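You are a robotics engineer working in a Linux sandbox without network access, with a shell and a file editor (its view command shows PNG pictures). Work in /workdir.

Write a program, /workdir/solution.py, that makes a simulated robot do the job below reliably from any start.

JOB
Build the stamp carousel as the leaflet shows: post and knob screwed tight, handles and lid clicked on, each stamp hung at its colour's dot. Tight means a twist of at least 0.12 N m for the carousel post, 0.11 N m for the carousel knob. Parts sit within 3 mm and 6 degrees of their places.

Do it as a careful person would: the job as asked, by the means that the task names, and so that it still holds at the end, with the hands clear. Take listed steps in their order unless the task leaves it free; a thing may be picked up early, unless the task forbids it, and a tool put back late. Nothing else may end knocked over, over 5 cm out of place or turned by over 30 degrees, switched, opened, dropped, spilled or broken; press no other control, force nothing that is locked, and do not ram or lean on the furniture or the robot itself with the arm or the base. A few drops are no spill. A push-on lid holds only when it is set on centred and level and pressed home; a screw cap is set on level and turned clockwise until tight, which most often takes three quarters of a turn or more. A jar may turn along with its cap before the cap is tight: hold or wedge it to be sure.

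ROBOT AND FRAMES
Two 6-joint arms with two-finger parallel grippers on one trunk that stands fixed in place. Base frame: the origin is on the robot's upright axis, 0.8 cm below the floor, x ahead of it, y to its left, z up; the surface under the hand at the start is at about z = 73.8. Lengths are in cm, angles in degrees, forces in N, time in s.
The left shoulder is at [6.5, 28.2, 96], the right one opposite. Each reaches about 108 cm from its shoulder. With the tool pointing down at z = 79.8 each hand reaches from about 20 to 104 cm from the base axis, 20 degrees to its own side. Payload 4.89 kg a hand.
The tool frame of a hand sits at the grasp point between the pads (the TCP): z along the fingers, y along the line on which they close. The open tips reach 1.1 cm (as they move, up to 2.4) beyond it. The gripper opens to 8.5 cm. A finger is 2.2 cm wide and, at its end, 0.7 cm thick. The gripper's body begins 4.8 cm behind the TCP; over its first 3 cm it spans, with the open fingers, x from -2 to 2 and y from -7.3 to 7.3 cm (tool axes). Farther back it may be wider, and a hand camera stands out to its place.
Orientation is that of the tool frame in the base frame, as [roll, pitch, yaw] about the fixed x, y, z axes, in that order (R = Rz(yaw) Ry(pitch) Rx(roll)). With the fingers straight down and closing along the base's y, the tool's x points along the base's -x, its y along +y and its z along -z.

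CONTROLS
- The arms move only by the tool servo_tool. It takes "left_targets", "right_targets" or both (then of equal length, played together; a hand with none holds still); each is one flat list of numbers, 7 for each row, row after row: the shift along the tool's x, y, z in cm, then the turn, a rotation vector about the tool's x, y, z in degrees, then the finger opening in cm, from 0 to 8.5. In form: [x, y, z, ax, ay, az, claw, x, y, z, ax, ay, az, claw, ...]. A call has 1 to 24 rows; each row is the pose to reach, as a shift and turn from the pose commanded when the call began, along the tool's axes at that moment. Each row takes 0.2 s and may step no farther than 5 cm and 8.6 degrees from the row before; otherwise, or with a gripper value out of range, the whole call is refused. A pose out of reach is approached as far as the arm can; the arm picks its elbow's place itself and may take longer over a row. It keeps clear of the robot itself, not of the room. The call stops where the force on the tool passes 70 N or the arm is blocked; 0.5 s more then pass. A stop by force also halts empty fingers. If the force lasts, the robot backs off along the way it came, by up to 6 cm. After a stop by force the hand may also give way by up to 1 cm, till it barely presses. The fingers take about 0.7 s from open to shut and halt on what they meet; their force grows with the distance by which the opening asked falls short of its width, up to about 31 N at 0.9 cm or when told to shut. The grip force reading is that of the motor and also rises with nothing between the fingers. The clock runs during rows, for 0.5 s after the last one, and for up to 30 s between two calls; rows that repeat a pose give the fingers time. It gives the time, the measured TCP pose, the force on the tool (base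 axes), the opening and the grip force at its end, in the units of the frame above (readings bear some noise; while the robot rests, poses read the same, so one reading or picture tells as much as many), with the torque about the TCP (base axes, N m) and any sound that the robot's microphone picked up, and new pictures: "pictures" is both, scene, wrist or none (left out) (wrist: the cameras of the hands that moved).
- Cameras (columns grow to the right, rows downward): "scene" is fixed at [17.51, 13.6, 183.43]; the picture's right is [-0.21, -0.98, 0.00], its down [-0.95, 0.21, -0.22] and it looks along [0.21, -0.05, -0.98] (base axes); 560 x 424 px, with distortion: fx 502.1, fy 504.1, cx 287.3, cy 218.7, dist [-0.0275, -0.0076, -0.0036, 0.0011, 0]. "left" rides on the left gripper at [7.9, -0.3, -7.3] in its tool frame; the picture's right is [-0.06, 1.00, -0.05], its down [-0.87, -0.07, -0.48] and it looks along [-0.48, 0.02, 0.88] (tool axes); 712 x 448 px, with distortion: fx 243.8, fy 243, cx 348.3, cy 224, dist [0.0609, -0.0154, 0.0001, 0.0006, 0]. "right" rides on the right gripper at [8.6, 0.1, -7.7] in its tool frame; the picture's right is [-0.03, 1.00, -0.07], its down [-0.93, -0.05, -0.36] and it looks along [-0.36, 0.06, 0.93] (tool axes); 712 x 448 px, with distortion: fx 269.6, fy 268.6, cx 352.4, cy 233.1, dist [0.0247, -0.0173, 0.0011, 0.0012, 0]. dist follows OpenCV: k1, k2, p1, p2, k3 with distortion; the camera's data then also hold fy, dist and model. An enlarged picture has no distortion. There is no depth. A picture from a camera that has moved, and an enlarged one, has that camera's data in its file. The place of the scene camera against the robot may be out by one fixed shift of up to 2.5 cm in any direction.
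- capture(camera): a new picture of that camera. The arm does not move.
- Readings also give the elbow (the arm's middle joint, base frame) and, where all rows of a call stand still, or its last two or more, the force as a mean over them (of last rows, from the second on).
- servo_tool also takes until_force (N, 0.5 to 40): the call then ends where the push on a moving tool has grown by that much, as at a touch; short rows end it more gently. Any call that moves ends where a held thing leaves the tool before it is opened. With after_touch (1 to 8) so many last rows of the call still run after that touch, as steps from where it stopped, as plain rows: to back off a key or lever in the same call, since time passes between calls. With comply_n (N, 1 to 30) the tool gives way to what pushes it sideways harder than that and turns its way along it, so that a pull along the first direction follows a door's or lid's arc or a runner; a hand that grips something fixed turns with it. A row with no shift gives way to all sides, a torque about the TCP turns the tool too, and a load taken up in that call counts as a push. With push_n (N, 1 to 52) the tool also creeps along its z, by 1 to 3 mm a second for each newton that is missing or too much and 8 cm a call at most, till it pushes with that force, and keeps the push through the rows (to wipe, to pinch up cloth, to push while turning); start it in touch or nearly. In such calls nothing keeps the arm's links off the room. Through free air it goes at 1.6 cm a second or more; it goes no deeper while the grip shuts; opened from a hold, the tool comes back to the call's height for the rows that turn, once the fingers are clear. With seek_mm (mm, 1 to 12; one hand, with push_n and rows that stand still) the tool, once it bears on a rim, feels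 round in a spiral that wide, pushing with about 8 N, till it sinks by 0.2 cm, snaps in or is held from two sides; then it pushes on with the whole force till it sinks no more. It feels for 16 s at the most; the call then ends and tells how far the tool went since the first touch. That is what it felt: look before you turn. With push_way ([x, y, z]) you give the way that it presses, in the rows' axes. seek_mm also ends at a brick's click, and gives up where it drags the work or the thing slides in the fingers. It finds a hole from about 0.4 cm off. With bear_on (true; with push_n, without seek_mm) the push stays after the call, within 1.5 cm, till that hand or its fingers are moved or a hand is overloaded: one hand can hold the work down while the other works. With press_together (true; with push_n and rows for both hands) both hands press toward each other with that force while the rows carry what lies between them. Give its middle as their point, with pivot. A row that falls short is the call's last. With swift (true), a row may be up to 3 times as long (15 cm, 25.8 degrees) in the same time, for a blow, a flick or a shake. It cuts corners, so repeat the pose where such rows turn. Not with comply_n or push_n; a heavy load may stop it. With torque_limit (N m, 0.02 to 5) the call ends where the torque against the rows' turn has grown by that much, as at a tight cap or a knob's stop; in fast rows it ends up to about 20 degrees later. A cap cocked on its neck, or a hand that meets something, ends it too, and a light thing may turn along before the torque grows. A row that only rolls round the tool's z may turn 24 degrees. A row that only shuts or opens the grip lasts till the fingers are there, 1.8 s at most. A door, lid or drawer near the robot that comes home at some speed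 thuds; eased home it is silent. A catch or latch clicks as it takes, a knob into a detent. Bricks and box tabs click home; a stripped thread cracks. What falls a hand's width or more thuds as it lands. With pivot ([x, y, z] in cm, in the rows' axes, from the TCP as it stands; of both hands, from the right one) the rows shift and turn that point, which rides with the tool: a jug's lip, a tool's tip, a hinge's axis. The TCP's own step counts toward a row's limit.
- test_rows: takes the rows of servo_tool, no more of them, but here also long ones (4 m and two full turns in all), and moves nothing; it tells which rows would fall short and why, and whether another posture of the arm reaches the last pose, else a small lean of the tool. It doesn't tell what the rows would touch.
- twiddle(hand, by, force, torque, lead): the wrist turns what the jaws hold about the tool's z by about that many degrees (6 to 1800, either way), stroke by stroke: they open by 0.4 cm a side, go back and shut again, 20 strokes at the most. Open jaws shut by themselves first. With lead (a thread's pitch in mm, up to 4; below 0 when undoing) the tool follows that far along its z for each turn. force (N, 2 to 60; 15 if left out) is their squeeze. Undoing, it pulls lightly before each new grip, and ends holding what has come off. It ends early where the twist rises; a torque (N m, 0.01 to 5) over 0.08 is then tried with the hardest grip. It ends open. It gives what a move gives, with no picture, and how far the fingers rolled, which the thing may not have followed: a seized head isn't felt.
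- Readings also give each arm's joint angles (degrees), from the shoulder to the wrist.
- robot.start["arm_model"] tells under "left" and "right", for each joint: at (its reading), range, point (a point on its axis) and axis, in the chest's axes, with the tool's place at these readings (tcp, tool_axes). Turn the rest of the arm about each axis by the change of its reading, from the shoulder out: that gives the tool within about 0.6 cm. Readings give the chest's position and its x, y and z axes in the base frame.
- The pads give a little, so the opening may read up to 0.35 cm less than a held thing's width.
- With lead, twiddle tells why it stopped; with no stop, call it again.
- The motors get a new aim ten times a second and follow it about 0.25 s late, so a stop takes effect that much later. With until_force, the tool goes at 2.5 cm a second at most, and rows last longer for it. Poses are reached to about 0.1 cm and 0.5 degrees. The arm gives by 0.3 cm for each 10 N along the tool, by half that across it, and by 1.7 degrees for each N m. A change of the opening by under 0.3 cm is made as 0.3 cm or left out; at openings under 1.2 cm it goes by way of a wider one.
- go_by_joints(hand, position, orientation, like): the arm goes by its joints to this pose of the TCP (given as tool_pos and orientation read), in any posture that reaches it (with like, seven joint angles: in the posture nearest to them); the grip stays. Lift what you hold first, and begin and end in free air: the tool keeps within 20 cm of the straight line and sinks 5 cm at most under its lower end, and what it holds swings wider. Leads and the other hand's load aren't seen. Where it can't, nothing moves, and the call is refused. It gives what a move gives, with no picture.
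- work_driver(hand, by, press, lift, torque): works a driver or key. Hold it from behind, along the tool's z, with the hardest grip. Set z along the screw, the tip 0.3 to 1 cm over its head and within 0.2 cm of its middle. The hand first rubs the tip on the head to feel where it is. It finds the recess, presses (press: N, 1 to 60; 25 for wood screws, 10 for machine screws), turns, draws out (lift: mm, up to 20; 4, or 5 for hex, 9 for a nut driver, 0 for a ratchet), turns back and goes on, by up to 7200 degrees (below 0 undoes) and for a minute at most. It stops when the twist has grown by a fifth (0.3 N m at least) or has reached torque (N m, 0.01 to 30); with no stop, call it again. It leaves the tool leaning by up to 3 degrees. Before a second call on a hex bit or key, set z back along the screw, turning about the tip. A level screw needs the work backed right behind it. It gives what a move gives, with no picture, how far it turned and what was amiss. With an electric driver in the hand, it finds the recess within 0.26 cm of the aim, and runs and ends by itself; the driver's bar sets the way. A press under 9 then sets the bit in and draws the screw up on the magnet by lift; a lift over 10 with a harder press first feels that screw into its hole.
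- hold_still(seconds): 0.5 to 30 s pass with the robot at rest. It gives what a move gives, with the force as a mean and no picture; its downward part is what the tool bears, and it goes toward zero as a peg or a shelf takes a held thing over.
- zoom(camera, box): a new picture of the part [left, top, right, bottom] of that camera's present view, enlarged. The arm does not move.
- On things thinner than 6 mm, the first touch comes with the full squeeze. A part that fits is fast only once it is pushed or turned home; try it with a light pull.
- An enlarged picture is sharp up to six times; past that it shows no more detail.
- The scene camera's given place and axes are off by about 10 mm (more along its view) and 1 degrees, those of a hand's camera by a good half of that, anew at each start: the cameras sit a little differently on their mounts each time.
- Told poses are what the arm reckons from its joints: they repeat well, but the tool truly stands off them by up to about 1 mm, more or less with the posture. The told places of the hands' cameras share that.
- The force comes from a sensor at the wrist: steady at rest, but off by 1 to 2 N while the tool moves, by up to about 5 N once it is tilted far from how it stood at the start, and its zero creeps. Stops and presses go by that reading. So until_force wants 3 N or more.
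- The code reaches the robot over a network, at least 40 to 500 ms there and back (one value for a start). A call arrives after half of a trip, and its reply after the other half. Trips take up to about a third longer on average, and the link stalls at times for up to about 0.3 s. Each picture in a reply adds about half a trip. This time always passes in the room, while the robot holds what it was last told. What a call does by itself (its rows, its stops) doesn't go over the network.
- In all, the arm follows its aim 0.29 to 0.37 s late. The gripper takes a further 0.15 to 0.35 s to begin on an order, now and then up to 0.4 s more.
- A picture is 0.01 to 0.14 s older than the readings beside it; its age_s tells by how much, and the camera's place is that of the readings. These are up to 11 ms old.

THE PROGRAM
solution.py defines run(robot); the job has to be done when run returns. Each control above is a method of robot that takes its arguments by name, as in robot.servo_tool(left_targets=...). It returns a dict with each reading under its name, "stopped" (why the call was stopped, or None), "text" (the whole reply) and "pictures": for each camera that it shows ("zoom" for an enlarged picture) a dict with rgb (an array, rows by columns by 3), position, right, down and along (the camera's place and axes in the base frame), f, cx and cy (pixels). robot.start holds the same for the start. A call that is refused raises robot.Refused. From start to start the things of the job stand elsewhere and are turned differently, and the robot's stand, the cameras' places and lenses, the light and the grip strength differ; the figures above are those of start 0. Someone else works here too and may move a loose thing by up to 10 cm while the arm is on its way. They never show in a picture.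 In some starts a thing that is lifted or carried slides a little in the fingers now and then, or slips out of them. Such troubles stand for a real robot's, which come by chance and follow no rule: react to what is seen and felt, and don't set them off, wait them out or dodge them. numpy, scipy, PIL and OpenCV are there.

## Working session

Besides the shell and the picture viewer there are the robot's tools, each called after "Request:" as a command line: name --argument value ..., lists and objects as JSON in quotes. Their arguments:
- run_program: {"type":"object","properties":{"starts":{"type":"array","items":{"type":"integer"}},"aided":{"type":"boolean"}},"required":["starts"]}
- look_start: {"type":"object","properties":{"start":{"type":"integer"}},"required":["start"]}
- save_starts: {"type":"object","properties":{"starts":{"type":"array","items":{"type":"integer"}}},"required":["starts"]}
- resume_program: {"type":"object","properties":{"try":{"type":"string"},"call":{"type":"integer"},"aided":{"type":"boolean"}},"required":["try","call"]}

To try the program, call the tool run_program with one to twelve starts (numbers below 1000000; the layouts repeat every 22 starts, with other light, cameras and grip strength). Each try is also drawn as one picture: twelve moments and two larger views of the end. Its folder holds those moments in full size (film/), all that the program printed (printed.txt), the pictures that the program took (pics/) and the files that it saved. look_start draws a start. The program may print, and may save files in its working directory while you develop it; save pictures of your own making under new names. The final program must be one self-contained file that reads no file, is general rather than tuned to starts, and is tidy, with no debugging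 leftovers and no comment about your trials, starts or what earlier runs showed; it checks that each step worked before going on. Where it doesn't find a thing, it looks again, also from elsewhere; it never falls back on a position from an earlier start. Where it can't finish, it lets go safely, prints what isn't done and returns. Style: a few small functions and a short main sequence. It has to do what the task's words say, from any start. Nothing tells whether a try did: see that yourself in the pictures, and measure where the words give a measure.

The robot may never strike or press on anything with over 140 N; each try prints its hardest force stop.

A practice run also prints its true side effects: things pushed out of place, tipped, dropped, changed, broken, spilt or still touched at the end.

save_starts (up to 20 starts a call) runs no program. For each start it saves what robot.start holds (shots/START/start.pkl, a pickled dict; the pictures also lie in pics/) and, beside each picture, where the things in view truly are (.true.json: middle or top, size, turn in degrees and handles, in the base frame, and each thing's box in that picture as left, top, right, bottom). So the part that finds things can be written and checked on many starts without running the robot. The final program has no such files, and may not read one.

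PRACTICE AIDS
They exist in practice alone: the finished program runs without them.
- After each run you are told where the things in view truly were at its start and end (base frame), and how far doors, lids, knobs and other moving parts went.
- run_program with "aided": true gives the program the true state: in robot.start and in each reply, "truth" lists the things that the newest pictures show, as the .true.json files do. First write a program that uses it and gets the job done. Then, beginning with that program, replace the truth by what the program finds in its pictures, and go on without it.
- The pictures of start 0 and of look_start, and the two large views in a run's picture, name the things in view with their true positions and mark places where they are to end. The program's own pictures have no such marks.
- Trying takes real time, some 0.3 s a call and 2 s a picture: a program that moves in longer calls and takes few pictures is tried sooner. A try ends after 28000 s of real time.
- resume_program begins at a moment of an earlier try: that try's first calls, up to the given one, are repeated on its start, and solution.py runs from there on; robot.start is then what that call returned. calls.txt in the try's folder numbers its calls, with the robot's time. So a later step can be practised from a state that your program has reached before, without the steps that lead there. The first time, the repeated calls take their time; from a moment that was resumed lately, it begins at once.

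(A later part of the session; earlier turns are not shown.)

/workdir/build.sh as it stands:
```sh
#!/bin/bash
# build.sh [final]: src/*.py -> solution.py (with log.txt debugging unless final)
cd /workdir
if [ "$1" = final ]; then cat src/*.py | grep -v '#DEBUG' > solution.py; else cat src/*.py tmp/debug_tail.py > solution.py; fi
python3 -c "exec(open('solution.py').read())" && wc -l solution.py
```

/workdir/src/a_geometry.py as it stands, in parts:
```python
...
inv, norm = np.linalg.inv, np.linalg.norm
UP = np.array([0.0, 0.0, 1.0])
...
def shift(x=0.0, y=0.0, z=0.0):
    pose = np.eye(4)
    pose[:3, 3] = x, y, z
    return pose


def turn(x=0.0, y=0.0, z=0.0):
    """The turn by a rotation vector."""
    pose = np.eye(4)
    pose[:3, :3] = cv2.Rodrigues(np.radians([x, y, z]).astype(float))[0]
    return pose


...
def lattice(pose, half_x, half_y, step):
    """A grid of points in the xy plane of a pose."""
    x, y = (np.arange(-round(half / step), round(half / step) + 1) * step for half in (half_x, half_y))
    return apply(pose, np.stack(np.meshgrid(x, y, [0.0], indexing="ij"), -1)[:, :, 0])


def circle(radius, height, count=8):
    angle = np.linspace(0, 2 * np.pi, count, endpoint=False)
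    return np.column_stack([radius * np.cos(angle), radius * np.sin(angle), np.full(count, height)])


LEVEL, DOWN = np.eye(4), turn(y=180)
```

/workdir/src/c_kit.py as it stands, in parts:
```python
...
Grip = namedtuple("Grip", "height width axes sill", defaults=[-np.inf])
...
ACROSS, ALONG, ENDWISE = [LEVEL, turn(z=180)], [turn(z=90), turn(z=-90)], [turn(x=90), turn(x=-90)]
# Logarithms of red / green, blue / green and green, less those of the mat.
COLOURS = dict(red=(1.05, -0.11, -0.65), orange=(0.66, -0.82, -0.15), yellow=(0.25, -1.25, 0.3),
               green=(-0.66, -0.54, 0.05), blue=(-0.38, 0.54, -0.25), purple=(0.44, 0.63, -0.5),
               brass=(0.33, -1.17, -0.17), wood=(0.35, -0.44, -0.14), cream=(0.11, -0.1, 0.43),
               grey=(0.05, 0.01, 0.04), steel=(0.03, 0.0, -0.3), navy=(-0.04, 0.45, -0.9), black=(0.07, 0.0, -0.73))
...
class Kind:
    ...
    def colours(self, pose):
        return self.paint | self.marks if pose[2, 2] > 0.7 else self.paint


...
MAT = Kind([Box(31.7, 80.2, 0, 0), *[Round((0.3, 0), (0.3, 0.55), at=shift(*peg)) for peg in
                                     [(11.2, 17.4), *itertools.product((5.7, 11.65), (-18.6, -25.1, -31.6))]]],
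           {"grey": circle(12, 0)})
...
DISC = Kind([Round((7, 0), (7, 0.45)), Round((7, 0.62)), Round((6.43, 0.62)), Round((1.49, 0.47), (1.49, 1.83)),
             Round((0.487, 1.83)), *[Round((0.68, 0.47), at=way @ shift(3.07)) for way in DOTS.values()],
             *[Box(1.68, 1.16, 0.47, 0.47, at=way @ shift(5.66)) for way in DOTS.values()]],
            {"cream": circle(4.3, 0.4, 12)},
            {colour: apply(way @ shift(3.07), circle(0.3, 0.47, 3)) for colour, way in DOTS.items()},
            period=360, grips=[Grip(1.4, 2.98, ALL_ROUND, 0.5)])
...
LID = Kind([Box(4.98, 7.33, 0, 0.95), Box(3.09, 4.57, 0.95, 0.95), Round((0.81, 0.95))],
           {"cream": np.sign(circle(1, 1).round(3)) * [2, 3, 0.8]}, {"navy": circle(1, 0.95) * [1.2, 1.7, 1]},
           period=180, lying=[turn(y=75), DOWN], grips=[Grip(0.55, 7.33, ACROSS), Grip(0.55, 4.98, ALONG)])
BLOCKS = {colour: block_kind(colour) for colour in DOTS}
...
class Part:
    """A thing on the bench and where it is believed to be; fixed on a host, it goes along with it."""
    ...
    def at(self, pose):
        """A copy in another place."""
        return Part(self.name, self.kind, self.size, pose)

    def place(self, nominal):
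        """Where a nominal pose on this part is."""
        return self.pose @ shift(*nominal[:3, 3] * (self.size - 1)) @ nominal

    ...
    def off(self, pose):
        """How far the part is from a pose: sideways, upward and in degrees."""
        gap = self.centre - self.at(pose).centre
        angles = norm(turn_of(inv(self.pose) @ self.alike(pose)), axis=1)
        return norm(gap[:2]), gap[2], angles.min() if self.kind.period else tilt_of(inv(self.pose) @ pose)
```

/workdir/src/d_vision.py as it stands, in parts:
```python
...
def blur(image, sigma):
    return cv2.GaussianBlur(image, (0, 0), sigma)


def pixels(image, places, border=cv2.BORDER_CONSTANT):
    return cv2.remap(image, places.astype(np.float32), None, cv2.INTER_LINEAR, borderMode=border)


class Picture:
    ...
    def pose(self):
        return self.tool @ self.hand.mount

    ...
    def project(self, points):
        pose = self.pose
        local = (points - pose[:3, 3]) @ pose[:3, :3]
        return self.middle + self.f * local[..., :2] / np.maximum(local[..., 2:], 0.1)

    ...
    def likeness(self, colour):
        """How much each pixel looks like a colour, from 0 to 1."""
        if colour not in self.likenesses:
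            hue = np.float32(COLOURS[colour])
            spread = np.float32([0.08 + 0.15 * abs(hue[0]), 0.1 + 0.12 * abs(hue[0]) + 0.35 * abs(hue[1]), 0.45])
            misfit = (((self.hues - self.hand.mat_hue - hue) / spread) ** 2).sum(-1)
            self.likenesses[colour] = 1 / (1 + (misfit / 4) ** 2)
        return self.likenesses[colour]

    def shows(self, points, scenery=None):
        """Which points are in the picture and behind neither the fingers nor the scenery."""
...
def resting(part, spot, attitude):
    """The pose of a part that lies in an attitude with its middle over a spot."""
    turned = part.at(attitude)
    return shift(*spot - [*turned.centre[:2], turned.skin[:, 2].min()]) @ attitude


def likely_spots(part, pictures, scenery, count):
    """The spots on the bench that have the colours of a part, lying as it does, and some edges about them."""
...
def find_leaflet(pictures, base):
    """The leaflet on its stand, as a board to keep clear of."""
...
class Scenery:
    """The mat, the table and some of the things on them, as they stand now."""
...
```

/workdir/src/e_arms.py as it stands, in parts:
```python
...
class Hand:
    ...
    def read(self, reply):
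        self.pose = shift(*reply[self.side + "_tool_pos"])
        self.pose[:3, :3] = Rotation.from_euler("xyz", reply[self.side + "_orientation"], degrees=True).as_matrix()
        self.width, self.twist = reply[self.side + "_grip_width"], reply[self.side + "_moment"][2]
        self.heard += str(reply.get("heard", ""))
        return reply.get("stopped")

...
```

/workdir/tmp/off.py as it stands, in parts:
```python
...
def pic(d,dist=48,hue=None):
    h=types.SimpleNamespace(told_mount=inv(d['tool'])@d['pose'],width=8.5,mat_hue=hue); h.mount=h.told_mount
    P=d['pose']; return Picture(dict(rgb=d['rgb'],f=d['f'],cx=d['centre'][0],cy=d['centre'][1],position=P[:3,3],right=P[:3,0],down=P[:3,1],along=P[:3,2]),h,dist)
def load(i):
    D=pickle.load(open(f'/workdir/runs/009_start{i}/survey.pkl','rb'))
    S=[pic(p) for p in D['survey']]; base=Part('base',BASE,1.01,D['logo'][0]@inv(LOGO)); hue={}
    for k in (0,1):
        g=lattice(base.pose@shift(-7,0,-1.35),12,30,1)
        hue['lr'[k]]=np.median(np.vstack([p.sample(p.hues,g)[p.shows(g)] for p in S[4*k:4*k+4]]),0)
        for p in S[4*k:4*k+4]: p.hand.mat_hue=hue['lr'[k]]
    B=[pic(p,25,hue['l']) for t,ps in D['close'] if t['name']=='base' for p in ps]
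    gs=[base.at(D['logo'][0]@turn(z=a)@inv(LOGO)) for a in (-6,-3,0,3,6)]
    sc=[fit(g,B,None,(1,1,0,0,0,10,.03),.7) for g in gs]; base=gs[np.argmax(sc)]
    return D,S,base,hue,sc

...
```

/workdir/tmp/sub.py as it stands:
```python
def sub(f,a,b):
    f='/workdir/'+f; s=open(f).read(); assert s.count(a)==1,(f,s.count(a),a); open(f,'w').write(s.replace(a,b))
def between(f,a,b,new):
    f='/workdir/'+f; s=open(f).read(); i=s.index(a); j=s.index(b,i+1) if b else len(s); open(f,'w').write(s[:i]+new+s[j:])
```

```bash
cd /workdir && cat > tmp/dd3.py <<'E'
import sys
exec(open('/workdir/tmp/off.py').read().split("if __name__")[0])
for i in map(int,sys.argv[1:]):
    D,S,base,hue,sc=load(i); s=base.size
    mat=Part('mat',MAT,s,base.place(shift(-5.67,0,-1.35))); lf=find_leaflet([pic(p) for p in D['leaf']],base)
    sce=Scenery([base,lf],mat); part=Part('disc',DISC,s)
    T=[t for t in D['truth'] if 'disc' in t['name']][0]
    part=part.at(resting(part,0*UP,LEVEL))
    sp=likely_spots(part,S,sce,14)
    for q in (np.array(T['centre']),sp[0]+UP):
        print(q, norm(sce.spots-q,axis=1).min())
        for p in S:
            if p.shows(q):
                f=lambda im,spread: pixels(blur(cv2.pyrDown(im),spread*p.density/2),p.project(q[None,None])/2)[0,0]
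                print('   ',np.log10([f(p.likeness(c)**2,3 if c=='cream' else 2.1) for c in DISC.colours(LEVEL)]),f(norm(p.grain,axis=-1),3))
E
python3 tmp/dd3.py 2 8
```

```text
[96.7 57.1 74.1] 0.9464535905643292
    [-0.08 -1.9  -1.63 -0.88 -1.98 -1.96 -1.69] 0.34446234
    [-0.08 -1.75 -1.6  -0.91 -1.76 -1.81 -1.65] 0.32532448
    [-0.07 -1.78 -1.64 -0.9  -1.71 -1.84 -1.66] 0.31890216
[ 90.42 -28.36  73.63] 1.0
    [-0.29 -2.61 -1.44 -1.   -1.19 -1.07 -1.9 ] 0.4554661
    [-0.28 -2.64 -1.44 -0.98 -1.16 -1.08 -1.94] 0.42763412
    [-0.28 -2.5  -1.46 -1.09 -1.44 -1.22 -1.74] 0.40412807
    [-0.19 -2.59 -1.44 -0.92 -1.58 -1.31 -1.84] 0.45744273
[67.1 38.3 74.4] 0.9950289755984943
    [-0.08 -2.89 -1.67 -0.94 -1.91 -1.83 -1.67] 0.3520679
    [-0.08 -1.9  -1.51 -0.91 -1.9  -1.77 -1.67] 0.32988915
    [-0.08 -1.81 -1.57 -0.94 -1.85 -1.79 -1.67] 0.31890076
[ 53.93 -47.13  73.89] 1.0
    [-0.41 -2.47 -1.45 -1.19 -1.7  -0.98 -1.63] 0.4433393
    [-0.36 -2.5  -1.47 -1.1  -1.78 -1.03 -1.66] 0.44847962
    [-0.33 -2.49 -1.43 -1.09 -1.88 -1.11 -1.62] 0.4379833
```

```bash
cd /workdir && PYTHONPATH=tmp python3 - <<'E'
from sub import *
between('src/d_vision.py','''            hue = np.float32(COLOURS''','''            self.likenesses[colour] = ''','''            hue = np.tanh(np.float32(COLOURS[colour]))
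            spread = np.float32([0.08 + 0.12 * abs(hue[0]), 0.11 + 0.13 * abs(hue[0]) + 0.15 * abs(hue[1]), 0.38])
            misfit = (((np.tanh(self.hues - self.hand.mat_hue) - hue) / spread) ** 2).sum(-1)
''')
between('src/c_kit.py','COLOURS = dict','DOTS = ','''COLOURS = dict(red=(1.07, -0.11, -0.65), orange=(0.66, -0.85, -0.15), yellow=(0.25, -1.3, 0.33),
               green=(-0.68, -0.56, 0.07), blue=(-0.42, 0.55, -0.25), purple=(0.45, 0.63, -0.5),
               brass=(0.33, -1.17, -0.17), wood=(0.35, -0.44, -0.14), cream=(0.09, -0.06, 0.52),
               grey=(0.05, 0.01, 0.04), steel=(0.03, 0.0, -0.3), black=(0.07, 0.0, -0.73),
               navy=(-0.04, 0.45, -0.9), denim=(-0.2, 0.51, -0.5))
''')
sub('src/c_kit.py','{"navy": circle(1, 0.95)','{"denim": circle(1, 0.95)')
sub('tmp/off.py',"g=lattice(base.pose@shift(-7,0,-1.35),12,30,1)","g=lattice(base.pose@shift(-12,0,-1.35),4,25,1)")
E
(python3 tmp/off.py 0 1 2 3 4 5 > tmp/o1.txt 2>&1 &  python3 tmp/off.py 6 7 8 9 10 11 > tmp/o2.txt 2>&1; wait); cat tmp/o1.txt tmp/o2.txt
```

```text
0 mat 0.15 | disc 64/0(64) | lid 89/0(33) | pad 64/21 | red 52/33 t10 | oran 55/44 t12(14) | yell 59/41(15) | gree 57/29(25) | blue 54/34(7) | purp 58/43 | bear 75/0(32) | knob 68/28(35) | hand 47,42,41,39,38,35/0(14) | post 46/0(21) | coll 73/0(13) 41s
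1 mat 0.09 | disc 64/0(64) | lid 90/0(29) | pad 63/41 | red 48/37 t12 | oran 58/38(12) | yell 58/37(24) | gree 46/27 | blue 57/24(14) | purp 25/25 t146 ERR[0.4] | bear 75/0(30) | knob 75/23(22) | hand 48,44,43,43,39,37/10(13) | post 39/0(18) | coll 75/0(49) 41s
2 mat 0.03 | disc 64/0(64) | lid 89/0(21) | pad 59/35 | red 58/40(13) | oran 58/41(16) | yell 59/29(16) | gree 37/28 t7(14) | blue 55/29(12) | purp 53/38 | bear 87/28(35) | knob 71/26(34) | hand 64,62,52,50,46,45/0(23) | post 41/0(29) | coll 77/0(42) 41s
3 mat 0.06 | disc 57/0(57) | lid 88/0(27) | pad 66/2 | red 55/33 | oran 54/38 t6(21) | yell 62/37(15) | gree 60/39 | blue 61/38(13) | purp 52/31 | bear 85/0(32) | knob 70/28(47) | hand 49,44,44,43,41,36/0(22) | post 44/0(19) | coll 72/22(29) 41s
4 mat 0.18 | disc 64/0(64) | lid 86/0(29) | pad 65/43(9) | red 56/50 t10(17) | oran 57/30(12) | yell 57/32 t6(13) | gree 57/29 | blue 58/36(18) | purp 54/27 | bear 90/34(33) | knob 72/26(50) | hand 64,47,45,43,42,41/0(19) | post 41/0(27) | coll 80/0(28) 46s
5 mat 0.15 | disc 62/0(62) | lid 87/0(32) | pad 60/36 | red 57/37 | oran 61/33(14) | yell 57/41(15) | gree 48/38(6) | blue 61/35(13) | purp 48/32 t10 | bear 88/25(29) | knob 69/32(30) | hand 62,45,42,41,38,14/0(12) ERR[0.7 0.1 0.1 0.1] | post 37/0(30) | coll 73/0(35) 47s
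6 mat 0.15 | disc 66/0(66) | lid 89/0(43) | pad 57/41 | red 61/30 | oran 61/32(14) | yell 66/38(22) | gree 59/34 t15(7) | blue 63/35(8) | purp 53/28 | bear 84/25(31) | knob 71/22(23) | hand 45,44,43,43,41,40/11(14) | post 42/0(25) | coll 65/0(22) 40s
7 mat 0.15 | disc 62/0(62) | lid 87/0(29) | pad 59/34 | red 50/34(26) | oran 57/28(14) | yell 61/35(14) | gree 52/29 t5(12) | blue 57/32(14) | purp 56/27 | bear 89/27(30) | knob 69/24(51) | hand 48,42,38,38,33,19/0(18) ERR[0.1 9.3 0.1 0.1] | post 47/0(19) | coll 75/0(30) 42s
8 mat 0.19 | disc 66/0(66) | lid 89/0(32) | pad 55/6 | red 54/33 | oran 59/35(11) | yell 58/41 t6(14) | gree 45/42 t166 ERR[0.5] | blue 51/34(12) | purp 55/33(31) | bear 88/24(20) | knob 67/24(39) | hand 42,42,39,38,37,37/0(13) | post 43/0(21) | coll 65/0(46) 38s
9 mat 0.03 | disc 63/0(63) | lid 87/0(21) | pad 58/11 | red 62/40 | oran 57/37(11) | yell 62/33(12) | gree 51/24 | blue 48/23(12) | purp 56/35 | bear 76/0(30) | knob 65/24(32) | hand 66,64,52,46,45,35/0(14) | post 43/0(21) | coll 66/0(26) 42s
10 mat 0.14 | disc 64/0(64) | lid 88/0(37) | pad 64/31 | red 33/28 t89(17) | oran 60/33 t5(18) | yell 52/40(16) | gree 44/37 t11(9) | blue 59/41(8) | purp 59/35 | bear 88/0(31) | knob 68/26(23) | hand 65,61,44,38,37,35/0(11) | post 42/0(22) | coll 78/0(27) 47s
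11 mat 0.09 | disc 61/0(61) | lid 87/0(31) | pad 48/40(7) | red 63/35(11) | oran 57/38(13) | yell 59/28(14) | gree 57/36 | blue 56/38(11) | purp 54/24(19) | bear 88/28(26) | knob 64/31(30) | hand 49,48,45,42,40,38/0(16) | post 40/0(24) | coll 73/0(44) 44s
```

```bash
cd /workdir && PYTHONPATH=tmp python3 - <<'E'
from sub import *
sub('src/c_kit.py','''           period=180, lying=[turn(y=75), DOWN], grips=[Grip(0.55, 7.33, ACROSS), Grip(0.55, 4.98, ALONG)])''','''           period=180, lying=[turn(y=75), DOWN], grips=[Grip(0.55, 7.33, ACROSS), Grip(0.55, 4.98, ALONG)],
           convincing=0.4)''')
E
./build.sh
```

```text
1499 solution.py
```

Request:
run_program --starts '[5,3,0]' --aided true

```text
start 5: the program ran to its end; ended at 2857 s after 986 calls; force stops 0; side effects: none; picture: runs/019_start5/film.png
truly, at the start (base frame, cm): brass bearing middle [47.2, 29.3, 74.5], turned 74.0 degrees; slotted disc middle [59.4, 47.9, 75.0], turned -134.0 degrees; grey collar middle [51.7, 11.8, 74.5], turned -33.0 degrees; red stamp block middle [49.7, -6.7, 75.2], turned -9.0 degrees; orange stamp block middle [42.5, -1.7, 75.2], turned -133.0 degrees; yellow stamp block middle [53.8, -31.2, 74.7], turned 89.0 degrees; green stamp block middle [53.5, -15.8, 75.2], turned -119.0 degrees; blue stamp block middle [43.1, -10.0, 75.2], turned 84.0 degrees; purple stamp block middle [41.4, -26.9, 75.2], turned -177.0 degrees; small ink pad middle [58.3, 36.1, 74.9], turned -97.0 degrees; carousel post middle [65.8, 29.3, 79.6], turned 40.0 degrees; carousel knob middle [47.5, 8.4, 75.4], turned -133.0 degrees; stamp handle middle [73.2, -6.1, 74.9], turned -3.0 degrees; stamp handle middle [67.3, -14.9, 75.1], turned 1.0 degrees; stamp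 handle middle [79.3, -21.0, 74.5], turned 34.0 degrees; stamp handle middle [64.4, -8.7, 75.1], turned 29.0 degrees
truly, at the end (base frame, cm): brass bearing middle [61.2, 18.1, 82.2], turned 60.0 degrees; slotted disc middle [61.2, 18.1, 83.6], turned -88.0 degrees; grey collar middle [61.2, 18.1, 85.0], turned -41.0 degrees; red stamp block middle [61.3, 12.8, 79.4], turned 1.0 degrees; orange stamp block middle [65.9, 15.6, 79.4], turned -116.0 degrees; yellow stamp block middle [53.8, -31.2, 74.7], turned 89.0 degrees; green stamp block middle [61.0, 23.5, 79.4], turned -178.0 degrees; blue stamp block middle [56.5, 20.6, 79.4], turned 62.0 degrees; purple stamp block middle [56.7, 15.4, 79.4], turned 121.0 degrees; small ink pad middle [58.3, 36.1, 74.9], turned -97.0 degrees; carousel post middle [61.2, 18.1, 81.0], turned -19.0 degrees; carousel knob middle [61.2, 18.1, 86.9], turned -150.0 degrees; stamp handle middle [73.6, -6.4, 74.9], turned -39.0 degrees; stamp handle middle [65.9, 15.6, 82.6], turned 26.0 degrees; stamp handle middle [56.7, 15.4, 82.6], turned 114.0 degrees; stamp handle middle [61.3, 12.8, 82.6], turned 3.0 degrees
Trouble: the bearing slipped from the fingers
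Trouble: the collar does not lie in the fingers as it should
Trouble: the collar does not lie in the fingers as it should
Trouble: the handle slipped from the fingers
Trouble: the yellow has moved
Trouble: the yellow has moved
Trouble: the yellow has moved
Trouble: the yellow has moved
Trouble: the yellow has moved
Trouble: the yellow has moved
Trouble: the yellow has moved
Not done: yellow stamp, ink pad, lid

start 3: the program ran to its end; ended at 2455 s after 857 calls; force stops 0; side effects: none; picture: runs/019_start3/film.png
truly, at the start (base frame, cm): brass bearing middle [80.3, 28.8, 73.7], turned 51.0 degrees; slotted disc middle [98.0, 45.7, 74.1], turned -74.0 degrees; grey collar middle [94.2, 34.9, 73.6], turned 170.0 degrees; red stamp block middle [76.8, -22.1, 74.4], turned -94.0 degrees; orange stamp block middle [71.0, -0.9, 74.4], turned -90.0 degrees; yellow stamp block middle [69.2, -7.4, 74.4], turned 121.0 degrees; green stamp block middle [69.7, -20.1, 74.4], turned 88.0 degrees; blue stamp block middle [66.0, -15.6, 74.4], turned 170.0 degrees; purple stamp block middle [64.7, 3.3, 74.4], turned -57.0 degrees; small ink pad middle [70.6, 33.3, 74.1], turned 79.0 degrees; carousel post middle [91.7, 26.0, 78.8], turned 128.0 degrees; carousel knob middle [72.4, 8.7, 74.6], turned -85.0 degrees; stamp handle middle [92.7, -6.4, 74.2], turned 92.0 degrees; stamp handle middle [105.4, -15.2, 73.6], turned -171.0 degrees; stamp handle middle [95.1, -31.2, 73.6], turned -143.0 degrees; stamp handle middle [86.9, -5.9, 74.2], turned -43.0 degrees
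truly, at the end (base frame, cm): brass bearing middle [86.7, 14.9, 81.4], turned 36.0 degrees; slotted disc middle [86.8, 14.9, 82.9], turned -100.0 degrees; grey collar middle [86.8, 14.9, 84.3], turned 148.0 degrees; red stamp block middle [85.8, 9.6, 78.6], turned -11.0 degrees; orange stamp block middle [63.3, -14.4, 74.3], turned 54.0 degrees; yellow stamp block middle [69.2, -7.4, 74.4], turned 121.0 degrees; green stamp block middle [87.8, 20.3, 78.6], turned 170.0 degrees; blue stamp block middle [82.7, 18.4, 78.6], turned -130.0 degrees; purple stamp block middle [64.7, 3.3, 74.4], turned -57.0 degrees; small ink pad middle [70.6, 33.3, 74.1], turned 79.0 degrees; carousel post middle [86.7, 14.9, 80.2], turned -65.0 degrees; carousel knob middle [86.7, 14.9, 86.2], turned 53.0 degrees; stamp handle middle [74.1, -23.0, 74.2], turned 91.0 degrees; stamp handle middle [105.4, -15.2, 73.6], turned -171.0 degrees; stamp handle middle [82.7, 18.4, 81.9], turned 32.0 degrees; stamp handle middle [60.7, -12.5, 73.9], turned 88.0 degrees
Trouble: the handle does not sit in its place
Trouble: the orange has moved
Trouble: the handle slipped from the fingers
Trouble: the left hand met something
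Trouble: the orange has moved
Trouble: the orange has moved
Trouble: the orange does not lie in the fingers as it should
Not done: orange stamp, purple stamp, yellow stamp, ink pad, lid

start 0: the program ran to its end; ended at 3042 s after 1010 calls; force stops 0; side effects: none; picture: runs/019_start0/film.png
truly, at the start (base frame, cm): brass bearing middle [63.3, 19.3, 74.3], turned -81.0 degrees; slotted disc middle [54.0, 44.5, 75.3], turned 107.0 degrees; grey collar middle [43.0, 4.2, 74.9], turned 52.0 degrees; red stamp block middle [38.5, -23.1, 75.6], turned -99.0 degrees; orange stamp block middle [29.1, 0.7, 75.4], turned 123.0 degrees; yellow stamp block middle [39.3, -17.5, 75.6], turned 45.0 degrees; green stamp block middle [31.8, 7.8, 75.6], turned 110.0 degrees; blue stamp block middle [30.4, -14.1, 75.6], turned -116.0 degrees; purple stamp block middle [38.4, -3.6, 75.6], turned 120.0 degrees; small ink pad middle [40.5, 17.7, 75.3], turned -38.0 degrees; carousel post middle [58.3, 20.6, 80.0], turned 154.0 degrees; carousel knob middle [35.2, 2.6, 75.8], turned -39.0 degrees; stamp handle middle [67.5, -7.1, 74.9], turned -132.0 degrees; stamp handle middle [68.7, -23.4, 74.9], turned 61.0 degrees; stamp handle middle [60.4, -33.3, 75.3], turned -98.0 degrees; stamp handle middle [55.0, -9.8, 75.4], turned 14.0 degrees
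truly, at the end (base frame, cm): brass bearing middle [51.5, 10.2, 82.5], turned -84.0 degrees; slotted disc middle [51.4, 10.2, 83.9], turned -91.0 degrees; grey collar middle [51.4, 10.2, 85.3], turned 54.0 degrees; red stamp block middle [51.4, 5.0, 79.8], turned -2.0 degrees; orange stamp block middle [56.0, 7.5, 79.8], turned 59.0 degrees; blue stamp block middle [46.9, 13.0, 79.8], turned -119.0 degrees; purple stamp block middle [46.8, 7.7, 79.8], turned 119.0 degrees; small ink pad middle [51.5, -1.9, 76.6], turned 90.0 degrees; carousel post middle [51.4, 10.2, 81.3], turned -22.0 degrees; carousel knob middle [51.4, 10.2, 87.2], turned 73.0 degrees; stamp handle middle [56.0, 7.5, 82.9], turned 143.0 degrees; stamp handle middle [56.2, 12.9, 82.9], turned 161.0 degrees; stamp handle middle [46.8, 7.7, 82.9], turned -93.0 degrees; stamp handle middle [51.5, 15.5, 82.9], turned -48.0 degrees; stamp handle middle [51.4, 5.0, 82.9], turned -70.0 degrees; stamp handle middle [46.9, 13.0, 82.9], turned 127.0 degrees
Trouble: the fingers did not close on the lid as they should
Trouble: the fingers did not close on the lid as they should
Trouble: the fingers did not close on the lid as they should
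Trouble: the fingers did not close on the lid as they should
Trouble: the fingers did not close on the lid as they should
Trouble: the fingers did not close on the lid as they should
Trouble: the fingers did not close on the lid as they should
Not done: lid
```

```bash
cd /workdir; grep -v -e survey -e approach runs/019_start5/log.txt | cut -c1-170 | head -150; tail -1 runs/019_start*/log.txt
```

```text
37 93s calibrated left 0.01 [56.49 17.89 75.38] [0.33 -0.18 0.10]
74 181s calibrated right 0.01 [56.43 17.86 75.35] [-0.10 -0.33 0.67]
80 196s base 0.67 1.01 [61.44 13.27 75.35] [0.00 0.00 2.22]
97 236s DONE finding the parts
101 275s find post 0.51 [65.80 29.27 79.59] 0.12 moved [0.09 0.11 0.38] ERR[0.00 -0.03 -0.01] t0
101 275s seated? post 12.12 -1.34 0.00
101 275s plan post left 0.02 1 2.05 1.10 [[1, 50, 81, -0, 0, -16.0], [-11, 49, 82, 0, 0, -2.0]]
105 285s find base 0.74 [61.45 13.30 75.42] 0.14 moved [0.03 -0.00 0.17] 
107 292s confirm post 0.54 [-0.02 0.03 0.00] 0.00
111 300s confirm post 0.53 [0.04 -0.03 -0.00] 0.00
112 302s grip 2.04 2.05
113 302s in hand post 0.45 [-0.02 0.02 0.00] [0.00 -0.00 -0.00] ERR[0.01 0.02 -0.09] t0
113 302s in hand post 0.46 [-0.07 0.02 0.05] [0.21 0.03 -0.00] ERR[0.05 0.01 -0.14] t0
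117 311s in hand post 0.47 [-0.11 0.02 0.10] [0.19 -0.10 0.00] ERR[0.05 0.03 -0.18] t0
117 311s slide [-0.05 -0.00 0.05] [-0.01 -0.13 0.00]
121 320s touch post [0.04 -0.00 -0.48] [0.04 0.48 0.10]
126 398s twiddle None [0.00 -0.02 -0.23]
127 445s !! None the twist at the wrist rose to the torque asked for  [437.0]
127 445s twiddle the twist at the wrist rose to the torque asked for [0.02 -0.03 -0.24]
133 457s find post 0.50 [61.24 18.09 80.95] 0.39 moved [0.03 0.48 0.42] ERR[0.04 -0.01 -0.05] t0
133 457s seated? post 0.02 -0.01 0.00
133 457s DONE post
137 468s find bearing 0.49 [47.21 29.32 74.47] 0.65 moved [0.11 0.03 2.21] ERR[0.01 0.02 -0.03] t0
137 468s seated? bearing 17.97 -7.76 0.00
137 468s plan bearing left 0.97 41 2.99 1.10 [[1, 31, 77, -0, -0, -1.0], [-11, 49, 84, 0, 0, 13.0]]
141 478s find base 0.67 [61.38 13.30 75.39] 0.76 moved [0.04 0.06 0.79] 
144 486s confirm bearing 0.74 [-0.01 0.00 -0.00] 0.00
147 493s confirm bearing 0.67 [0.01 0.01 -0.00] 0.00
148 496s grip 2.88 2.99
149 496s in hand bearing 0.52 [-0.05 0.02 -0.00] [0.00 -0.00 0.00] ERR[0.02 0.07 -0.04] t0
149 496s in hand bearing 0.52 [-0.02 0.02 -0.04] [0.00 0.32 -0.00] ERR[-0.01 0.07 0.00] t0
151 500s !! None stopped in row 8 (left hand): the held thing left the tool; the commanded pose is now the measured one  []
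151 500s TROUBLE the bearing slipped from the fingers
156 509s find bearing 0.49 [47.19 29.32 74.48] 0.46 moved [0.05 -0.03 0.27] ERR[0.09 0.02 -0.02] t0
156 509s seated? bearing 17.99 -7.68 0.00
156 509s plan bearing left 0.97 41 2.99 1.10 [[1, 31, 77, 0, -0, 25.0], [-11, 49, 84, -0, 0, 28.0]]
160 520s find base 0.67 [61.44 13.31 75.39] 0.38 moved [0.01 -0.01 0.45] 
163 529s confirm bearing 0.77 [0.04 0.01 -0.00] 0.00
165 535s confirm bearing 0.78 [-0.04 0.01 0.00] 0.00
166 537s grip 3.00 2.99
167 537s in hand bearing 0.64 [0.01 0.02 -0.00] [0.00 -0.00 -0.00] ERR[0.05 0.04 -0.01] t0
167 537s in hand bearing 0.64 [0.01 0.02 -0.01] [0.01 -0.56 0.00] ERR[0.05 0.04 0.00] t0
171 545s in hand bearing 0.44 [0.00 0.02 0.00] [0.01 -0.68 -0.00] ERR[0.04 0.00 -0.04] t1
171 545s slide [-0.01 0.00 0.01] [-0.00 -0.13 -0.00]
175 557s touch bearing [-0.00 0.02 -0.06] [0.02 0.06 0.32]
181 570s find bearing 0.53 [61.24 18.07 82.21] 0.91 moved [0.02 0.01 1.19] ERR[0.04 -0.03 0.01] t0
181 570s seated? bearing 0.03 -0.04 0.00
181 570s DONE bearing
185 581s find disc 0.65 [59.42 47.87 74.96] 0.24 moved [0.10 0.16 0.27] ERR[0.02 -0.03 -0.04] t0
185 581s seated? disc 29.85 -8.66 46.06
185 581s plan disc left 0.16 1 3.00 1.10 [[21, 42, 77, 0, -0, -35.0], [-11, 49, 86, 0, 0, 43.0]]
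189 600s find base 0.74 [61.42 13.30 75.44] 0.45 moved [0.03 0.01 0.53] 
191 607s confirm disc 0.62 [0.02 0.03 0.00] 0.06
195 616s confirm disc 0.56 [0.00 -0.02 -0.00] 0.01
196 618s grip 2.97 3.00
197 618s in hand disc 0.48 [-0.02 0.00 -0.00] [0.00 -0.00 -0.00] ERR[0.02 0.01 -0.05] t0
197 618s in hand disc 0.53 [-0.01 0.01 -0.03] [0.21 -0.44 -0.16] ERR[0.01 0.01 -0.03] t0
202 631s in hand disc 0.33 [-0.01 0.00 -0.02] [0.14 -0.46 -0.09] ERR[0.03 -0.05 0.05] t0
202 631s slide [0.00 -0.00 0.01] [-0.07 -0.03 0.07]
204 639s touch disc [-0.02 -0.00 0.00] [0.02 -0.00 0.22]
210 652s find disc 0.60 [61.23 18.10 83.64] 0.28 moved [0.04 -0.02 4.08] ERR[0.03 -0.00 0.04] t0
210 652s seated? disc 0.07 0.04 3.95
210 652s DONE disc
214 667s find collar 0.81 [51.68 11.87 74.45] 0.98 moved [0.09 -0.03 2.40] ERR[-0.02 -0.03 -0.05] t0
214 667s seated? collar 11.41 -10.56 0.00
214 667s plan collar left 1.25 41 2.25 1.10 [[-19, 43, 77, 0, 0, 22.0], [-11, 49, 87, -0, 0, 2.0]]
218 677s find disc 0.60 [61.24 18.12 83.66] 0.27 moved [0.03 -0.03 0.27] ERR[0.04 0.02 0.06] t0
220 690s confirm collar 0.80 [0.00 0.00 -0.00] 0.00
222 696s confirm collar 0.49 [-0.04 0.00 -0.00] 0.00
223 698s grip 2.16 2.25
224 698s in hand collar 0.27 [-0.02 0.03 -0.00] [-0.00 -0.00 -0.00] ERR[-0.00 -0.01 -0.02] t0
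224 698s in hand collar 0.27 [0.05 0.02 -0.10] [0.01 0.04 0.00] ERR[-0.08 -0.02 0.08] t0
228 707s in hand collar 0.21 [-0.04 0.02 0.02] [-0.00 -3.39 0.00] ERR[0.09 0.02 -0.05] t0
228 707s TROUBLE the collar does not lie in the fingers as it should
237 731s find collar 0.77 [51.76 11.84 74.45] 0.23 moved [0.02 -0.01 0.26] ERR[0.06 -0.06 -0.05] t0
237 731s seated? collar 11.38 -10.59 0.00
237 731s plan collar left 1.26 41 2.25 1.10 [[-19, 43, 77, 0, 0, 21.0], [-11, 49, 87, -0, -0, 2.0]]
241 742s find disc 0.61 [61.26 18.10 83.61] 0.07 moved [0.03 0.05 0.15] ERR[0.06 0.00 0.01] t0
243 754s confirm collar 0.80 [-0.01 0.03 -0.00] 0.00
246 761s confirm collar 0.42 [0.01 -0.01 -0.00] 0.00
247 763s grip 2.16 2.25
248 763s in hand collar 0.27 [-0.03 0.01 -0.00] [0.00 -0.00 0.00] ERR[0.06 0.04 -0.05] t0
248 763s in hand collar 0.26 [0.04 0.02 -0.08] [0.01 0.21 0.00] ERR[-0.01 0.04 0.03] t0
252 772s in hand collar 0.21 [-0.05 0.02 -0.24] [0.00 -3.37 -0.00] ERR[0.03 -0.03 -0.10] t0
252 772s TROUBLE the collar does not lie in the fingers as it should
261 797s find collar 0.78 [51.72 11.84 74.46] 0.34 moved [0.01 -0.08 0.88] ERR[0.02 -0.06 -0.04] t0
261 797s seated? collar 11.41 -10.52 0.00
261 797s plan collar left 1.28 41 2.25 1.10 [[-19, 43, 77, 0, -0, 41.0], [-11, 49, 87, 0, 0, 32.0]]
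265 806s find disc 0.59 [61.27 18.14 83.62] 0.25 moved [0.03 -0.01 0.26] ERR[0.07 0.04 0.02] t0
268 820s confirm collar 0.80 [-0.00 0.04 0.00] 0.00
272 828s confirm collar 0.53 [-0.00 -0.02 -0.00] 0.00
273 831s grip 2.24 2.25
274 831s in hand collar 0.31 [-0.04 0.02 0.00] [0.00 0.00 0.00] ERR[0.02 -0.01 -0.07] t0
274 831s in hand collar 0.31 [-0.09 0.02 0.09] [0.01 0.73 -0.00] ERR[0.07 0.01 -0.15] t0
278 840s in hand collar 0.31 [-0.06 0.02 0.02] [0.00 -3.23 -0.00] ERR[0.07 0.01 -0.10] t0
278 840s slide [0.00 0.00 -0.06] [-0.01 -3.96 -0.00]
282 850s touch collar [0.05 -0.03 -0.11] [0.05 0.11 0.20]
288 863s find collar 0.69 [61.29 18.09 85.01] 0.17 moved [0.05 0.09 0.31] ERR[0.09 -0.01 0.01] t0
288 863s seated? collar 0.03 0.00 0.00
288 863s DONE collar
292 873s find knob 0.75 [47.55 8.44 75.33] 0.20 moved [0.07 -0.07 0.33] ERR[0.05 0.04 -0.07] t0
292 873s seated? knob 16.80 -11.44 0.00
292 873s plan knob left 0.02 1 2.77 1.10 [[-24, 42, 77, -0, -0, 20.0], [-11, 49, 89, -0, -0, 2.0]]
296 882s find disc 0.59 [61.25 18.09 83.62] 0.09 moved [0.05 0.02 0.09] ERR[0.05 -0.01 0.02] t0
298 895s confirm knob 0.60 [-0.00 0.01 0.00] 0.00
300 900s confirm knob 0.54 [0.00 0.01 0.00] 0.00
301 903s grip 2.77 2.77
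302 903s in hand knob 0.47 [-0.01 0.02 -0.00] [-0.00 -0.00 0.00] ERR[0.05 -0.04 -0.06] t0
302 903s in hand knob 0.47 [-0.00 0.02 -0.01] [-0.01 -0.08 -0.00] ERR[0.04 -0.04 -0.05] t0
306 912s in hand knob 0.44 [-0.01 0.02 0.00] [0.01 0.09 0.00] ERR[-0.01 -0.05 -0.05] t1
306 912s slide [-0.01 -0.01 0.01] [0.02 0.17 0.00]
308 918s touch knob [0.02 -0.01 -0.57] [0.02 0.57 0.32]
315 1002s twiddle None [-0.05 0.01 -0.25]
316 1072s !! None the twist at the wrist rose to the torque asked for  [746.0]
316 1072s twiddle the twist at the wrist rose to the torque asked for [-0.03 0.04 -0.24]
322 1084s find knob 0.75 [61.24 18.09 86.85] 1.10 moved [0.01 0.47 1.26] ERR[0.04 -0.01 -0.05] t0
322 1084s seated? knob 0.04 0.08 0.00
322 1084s DONE knob
328 1103s find green 0.61 [53.53 -15.89 75.18] 3.02 moved [0.05 -0.04 2.83] ERR[0.03 -0.09 -0.02] t0
328 1103s plan green right 0.19 1 2.01 1.10 [[16, 42, 77, -1, -3, 46.0], [40, 53, 77, -0, 0, 20.0]]
330 1111s confirm green 0.58 [-0.02 0.02 -0.00] 0.64
334 1120s confirm green 0.49 [0.02 -0.03 0.00] 1.49
335 1122s grip 2.07 2.01
336 1122s in hand green 0.38 [-0.08 0.02 0.00] [0.00 0.00 -0.00] ERR[0.05 0.10 -0.09] t6
336 1122s in hand green 0.38 [-0.09 0.02 0.02] [0.06 0.86 -0.09] ERR[0.06 0.10 -0.11] t6
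340 1131s in hand green 0.36 [0.01 0.01 -0.06] [0.05 1.21 -0.09] ERR[-0.04 -0.01 -0.02] t2
340 1131s slide [0.10 -0.01 -0.09] [-0.01 0.35 -0.00]
352 1163s find green 0.60 [46.12 8.91 75.24] 0.68 moved [0.19 -0.02 1.58] ERR[0.02 0.01 0.04] t0
352 1163s seated? handle 32.81 -1.70 0.22
352 1163s plan handle left 0.12 1 2.22 1.10 [[-39, 72, 80, -0, 0, -6.0], [-25, 40, 81, -0, -0, -19.0]]
358 1184s find handle 0.69 [61.96 -19.82 76.68] 0.06 moved [0.01 0.05 0.17] ERR[-5.34 -4.52 1.58] t84
358 1184s seated? handle 32.81 -1.75 0.00
358 1184s plan handle right 0.10 1 2.22 1.10 [[9, 49, 80, -0, -0, 21.0], [40, 53, 81, 0, -0, -9.0]]
362 1195s find green 0.61 [46.10 8.88 75.17] 0.87 moved [0.04 0.06 1.02] ERR[-0.00 -0.02 -0.03] t0
364 1203s confirm handle 0.57 [0.00 0.01 -0.00] 0.00
368 1212s confirm handle 0.42 [-0.02 0.03 -0.00] 0.00
369 1214s grip 2.21 2.22
370 1214s in hand handle 0.33 [0.03 0.01 -0.00] [-0.00 0.00 -0.00] ERR[-5.35 -4.56 1.61] t84
370 1214s in hand handle 0.35 [-0.01 0.00 0.04] [-0.27 0.61 0.01] ERR[-5.31 -4.55 1.57] t84
374 1223s in hand handle 0.38 [0.02 0.00 -0.01] [-0.21 0.43 0.01] ERR[-18.43 17.89 6.00] t84
374 1223s slide [0.02 -0.00 -0.05] [0.06 -0.18 -0.00]
375 1223s confirm green 0.47 [-0.02 -0.00 -0.00] 1.67
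377 1230s touch handle [0.01 -0.00 -0.09] [0.01 0.09 0.20]
378 1232s !! snap None 13 []
387 1258s find handle 0.71 [46.15 8.94 78.34] 0.06 moved [0.02 0.00 0.17] ERR[-18.45 17.94 3.24] t84
387 1258s seated? handle 0.01 -0.01 0.00
391 1266s find green 0.43 [46.13 8.93 77.54] 0.05 moved [0.03 -0.03 0.91] ERR[0.03 -0.07 0.00] t0
391 1266s seated? green 20.89 -4.30 58.09
391 1266s plan green left 1.62 41 2.22 1.10 [[-25, 40, 82, 0, -0, 39.0], [-5, 47, 86, -0, -0, -38.0]]
395 1278s find disc 0.59 [61.25 18.10 83.63] 0.36 moved [0.01 0.02 0.36] ERR[0.05 0.00 0.03] t0tail: option used in invalid context -- 1
```

View /workdir/runs/019_start0/film.png

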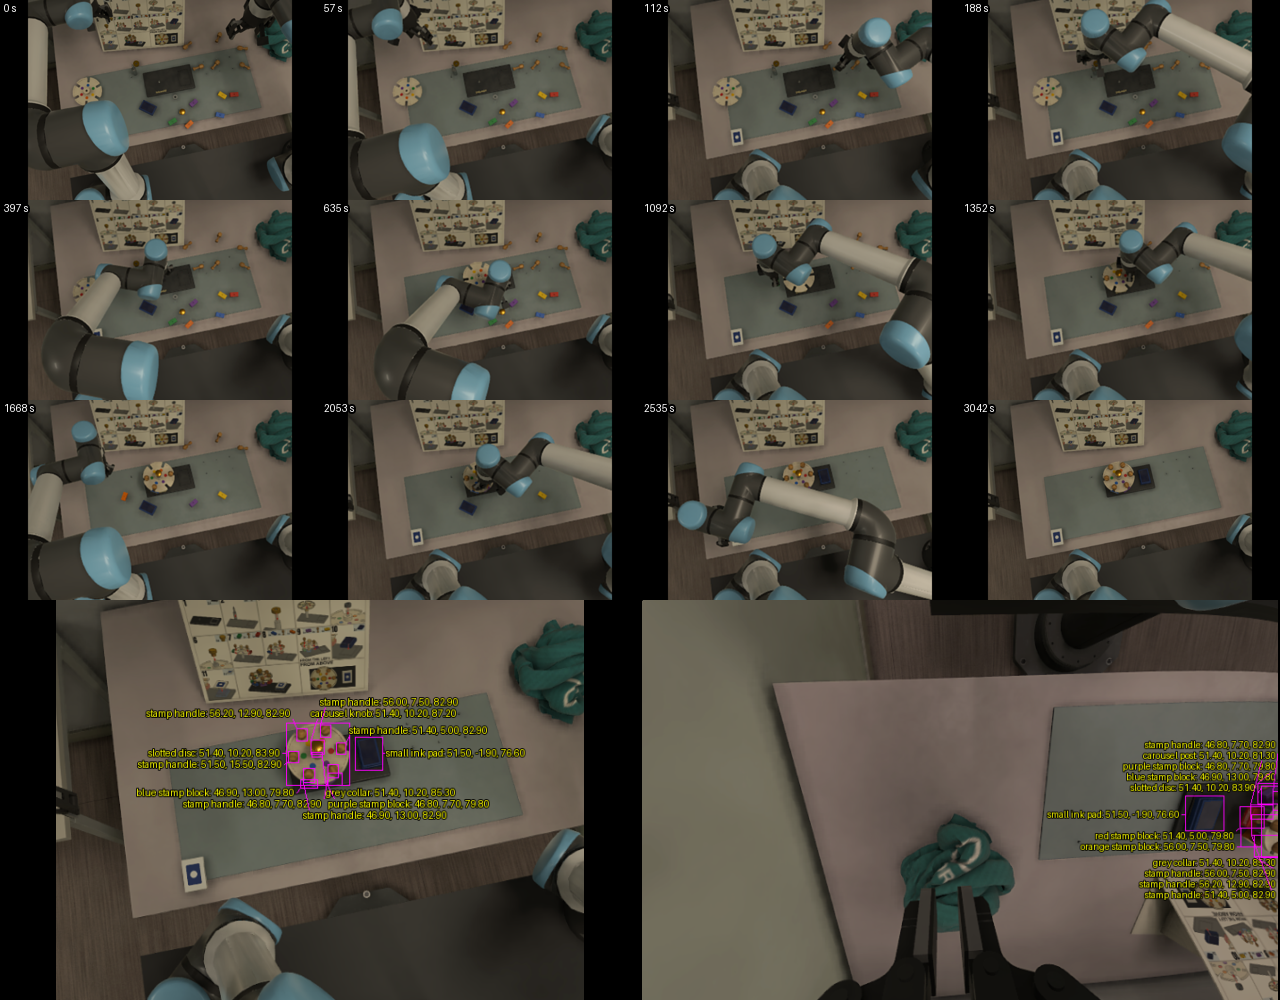

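```bash
cd /workdir && for s in 0 3 5; do tail -n1 runs/019_start$s/log.txt; done; cat > tmp/lg.sh <<'E'
#!/bin/bash
# lg.sh run from to : log lines between call numbers
awk -v a=$2 -v b=$3 '$1>=a && $1<=b' /workdir/runs/$1/log.txt | grep -v -e ' survey' -e ' approach' | cut -c1-${4:-150} | sed 's/0\.00/0/g; s/-0\]/0]/g; s/-0 /0 /g; s/ [0-9]*s / /'
E
chmod +x tmp/lg.sh; grep -h -e TROUBLE -e DONE runs/019_start3/log.txt | tr '\n' ';'; echo; grep -h -e TROUBLE -e DONE runs/019_start5/log.txt | tr '\n' ';';  grep -h -e TROUBLE -e DONE runs/019_start0/log.txt | tr '\n' ';' | cut -c1-700
```

```text
1010 3041s END real 2875 s cpu 333 s pics 320
857 2454s END real 2645 s cpu 254 s pics 278
986 2856s END real 2757 s cpu 327 s pics 341
98 226s DONE finding the parts;132 453s DONE post;164 530s DONE bearing;194 614s DONE disc;221 692s DONE collar;259 934s DONE knob;342 1158s DONE green stamp;417 1353s DONE red stamp;542 1661s DONE blue stamp;606 1823s TROUBLE the handle does not sit in its place;685 2020s TROUBLE the orange has moved;741 2161s TROUBLE the handle slipped from the fingers;770 2232s TROUBLE the left hand met something;820 2352s TROUBLE the orange has moved;835 2394s TROUBLE the orange has moved;849 2428s TROUBLE the orange does not lie in the fingers as it should;
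97 236s DONE finding the parts;133 457s DONE post;151 500s TROUBLE the bearing slipped from the fingers;181 570s DONE bearing;210 652s DONE disc;228 707s TROUBLE the collar does not lie in the fingers as it should;252 772s TROUBLE the collar does not lie in the fingers as it should;288 863s DONE collar;322 1084s DONE knob;416 1335s DONE green stamp;441 1407s TROUBLE the handle slipped from the fingers;512 1583s DONE red stamp;580 1775s DONE blue stamp;656 1983s DONE orange stamp;750 2226s DONE purple stamp;803 2382s TROUBLE the yellow has moved;832 2456s TROUBLE the yellow has moved;862 2531s TROUBLE the yellow has moved;892 2606s TROUBLE the yellow has moved;921 2681s TROUBLE the yellow has moved;951 2757s TROUBLE the yellow has moved;979 2830s TROUBLE the yellow has moved;94 233s DONE finding the parts;129 443s DONE post;156 511s DONE bearing;186 597s DONE disc;213 675s DONE collar;248 917s DONE knob;327 1133s DONE green stamp;417 1364s DONE red stamp;513 1609s DONE blue stamp;618 1895s DONE orange stamp;688 2085s DONE purple stamp;761 2285s DONE yellow stamp;794 2378s DONE ink pad;819 2454s TROUBLE the fingers did not close on the lid as they should;848 2545s TROUBLE the fingers did not close on the lid as they should;878 2639s TROUBLE the fingers did not close on the lid as they should;910 2735s TROUBLE the fingers did not close on the lid as they should;942 2829s TROUBLE the fingers did not close on the lid as they should;972 2924s TROUBLE the fingers did 
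```

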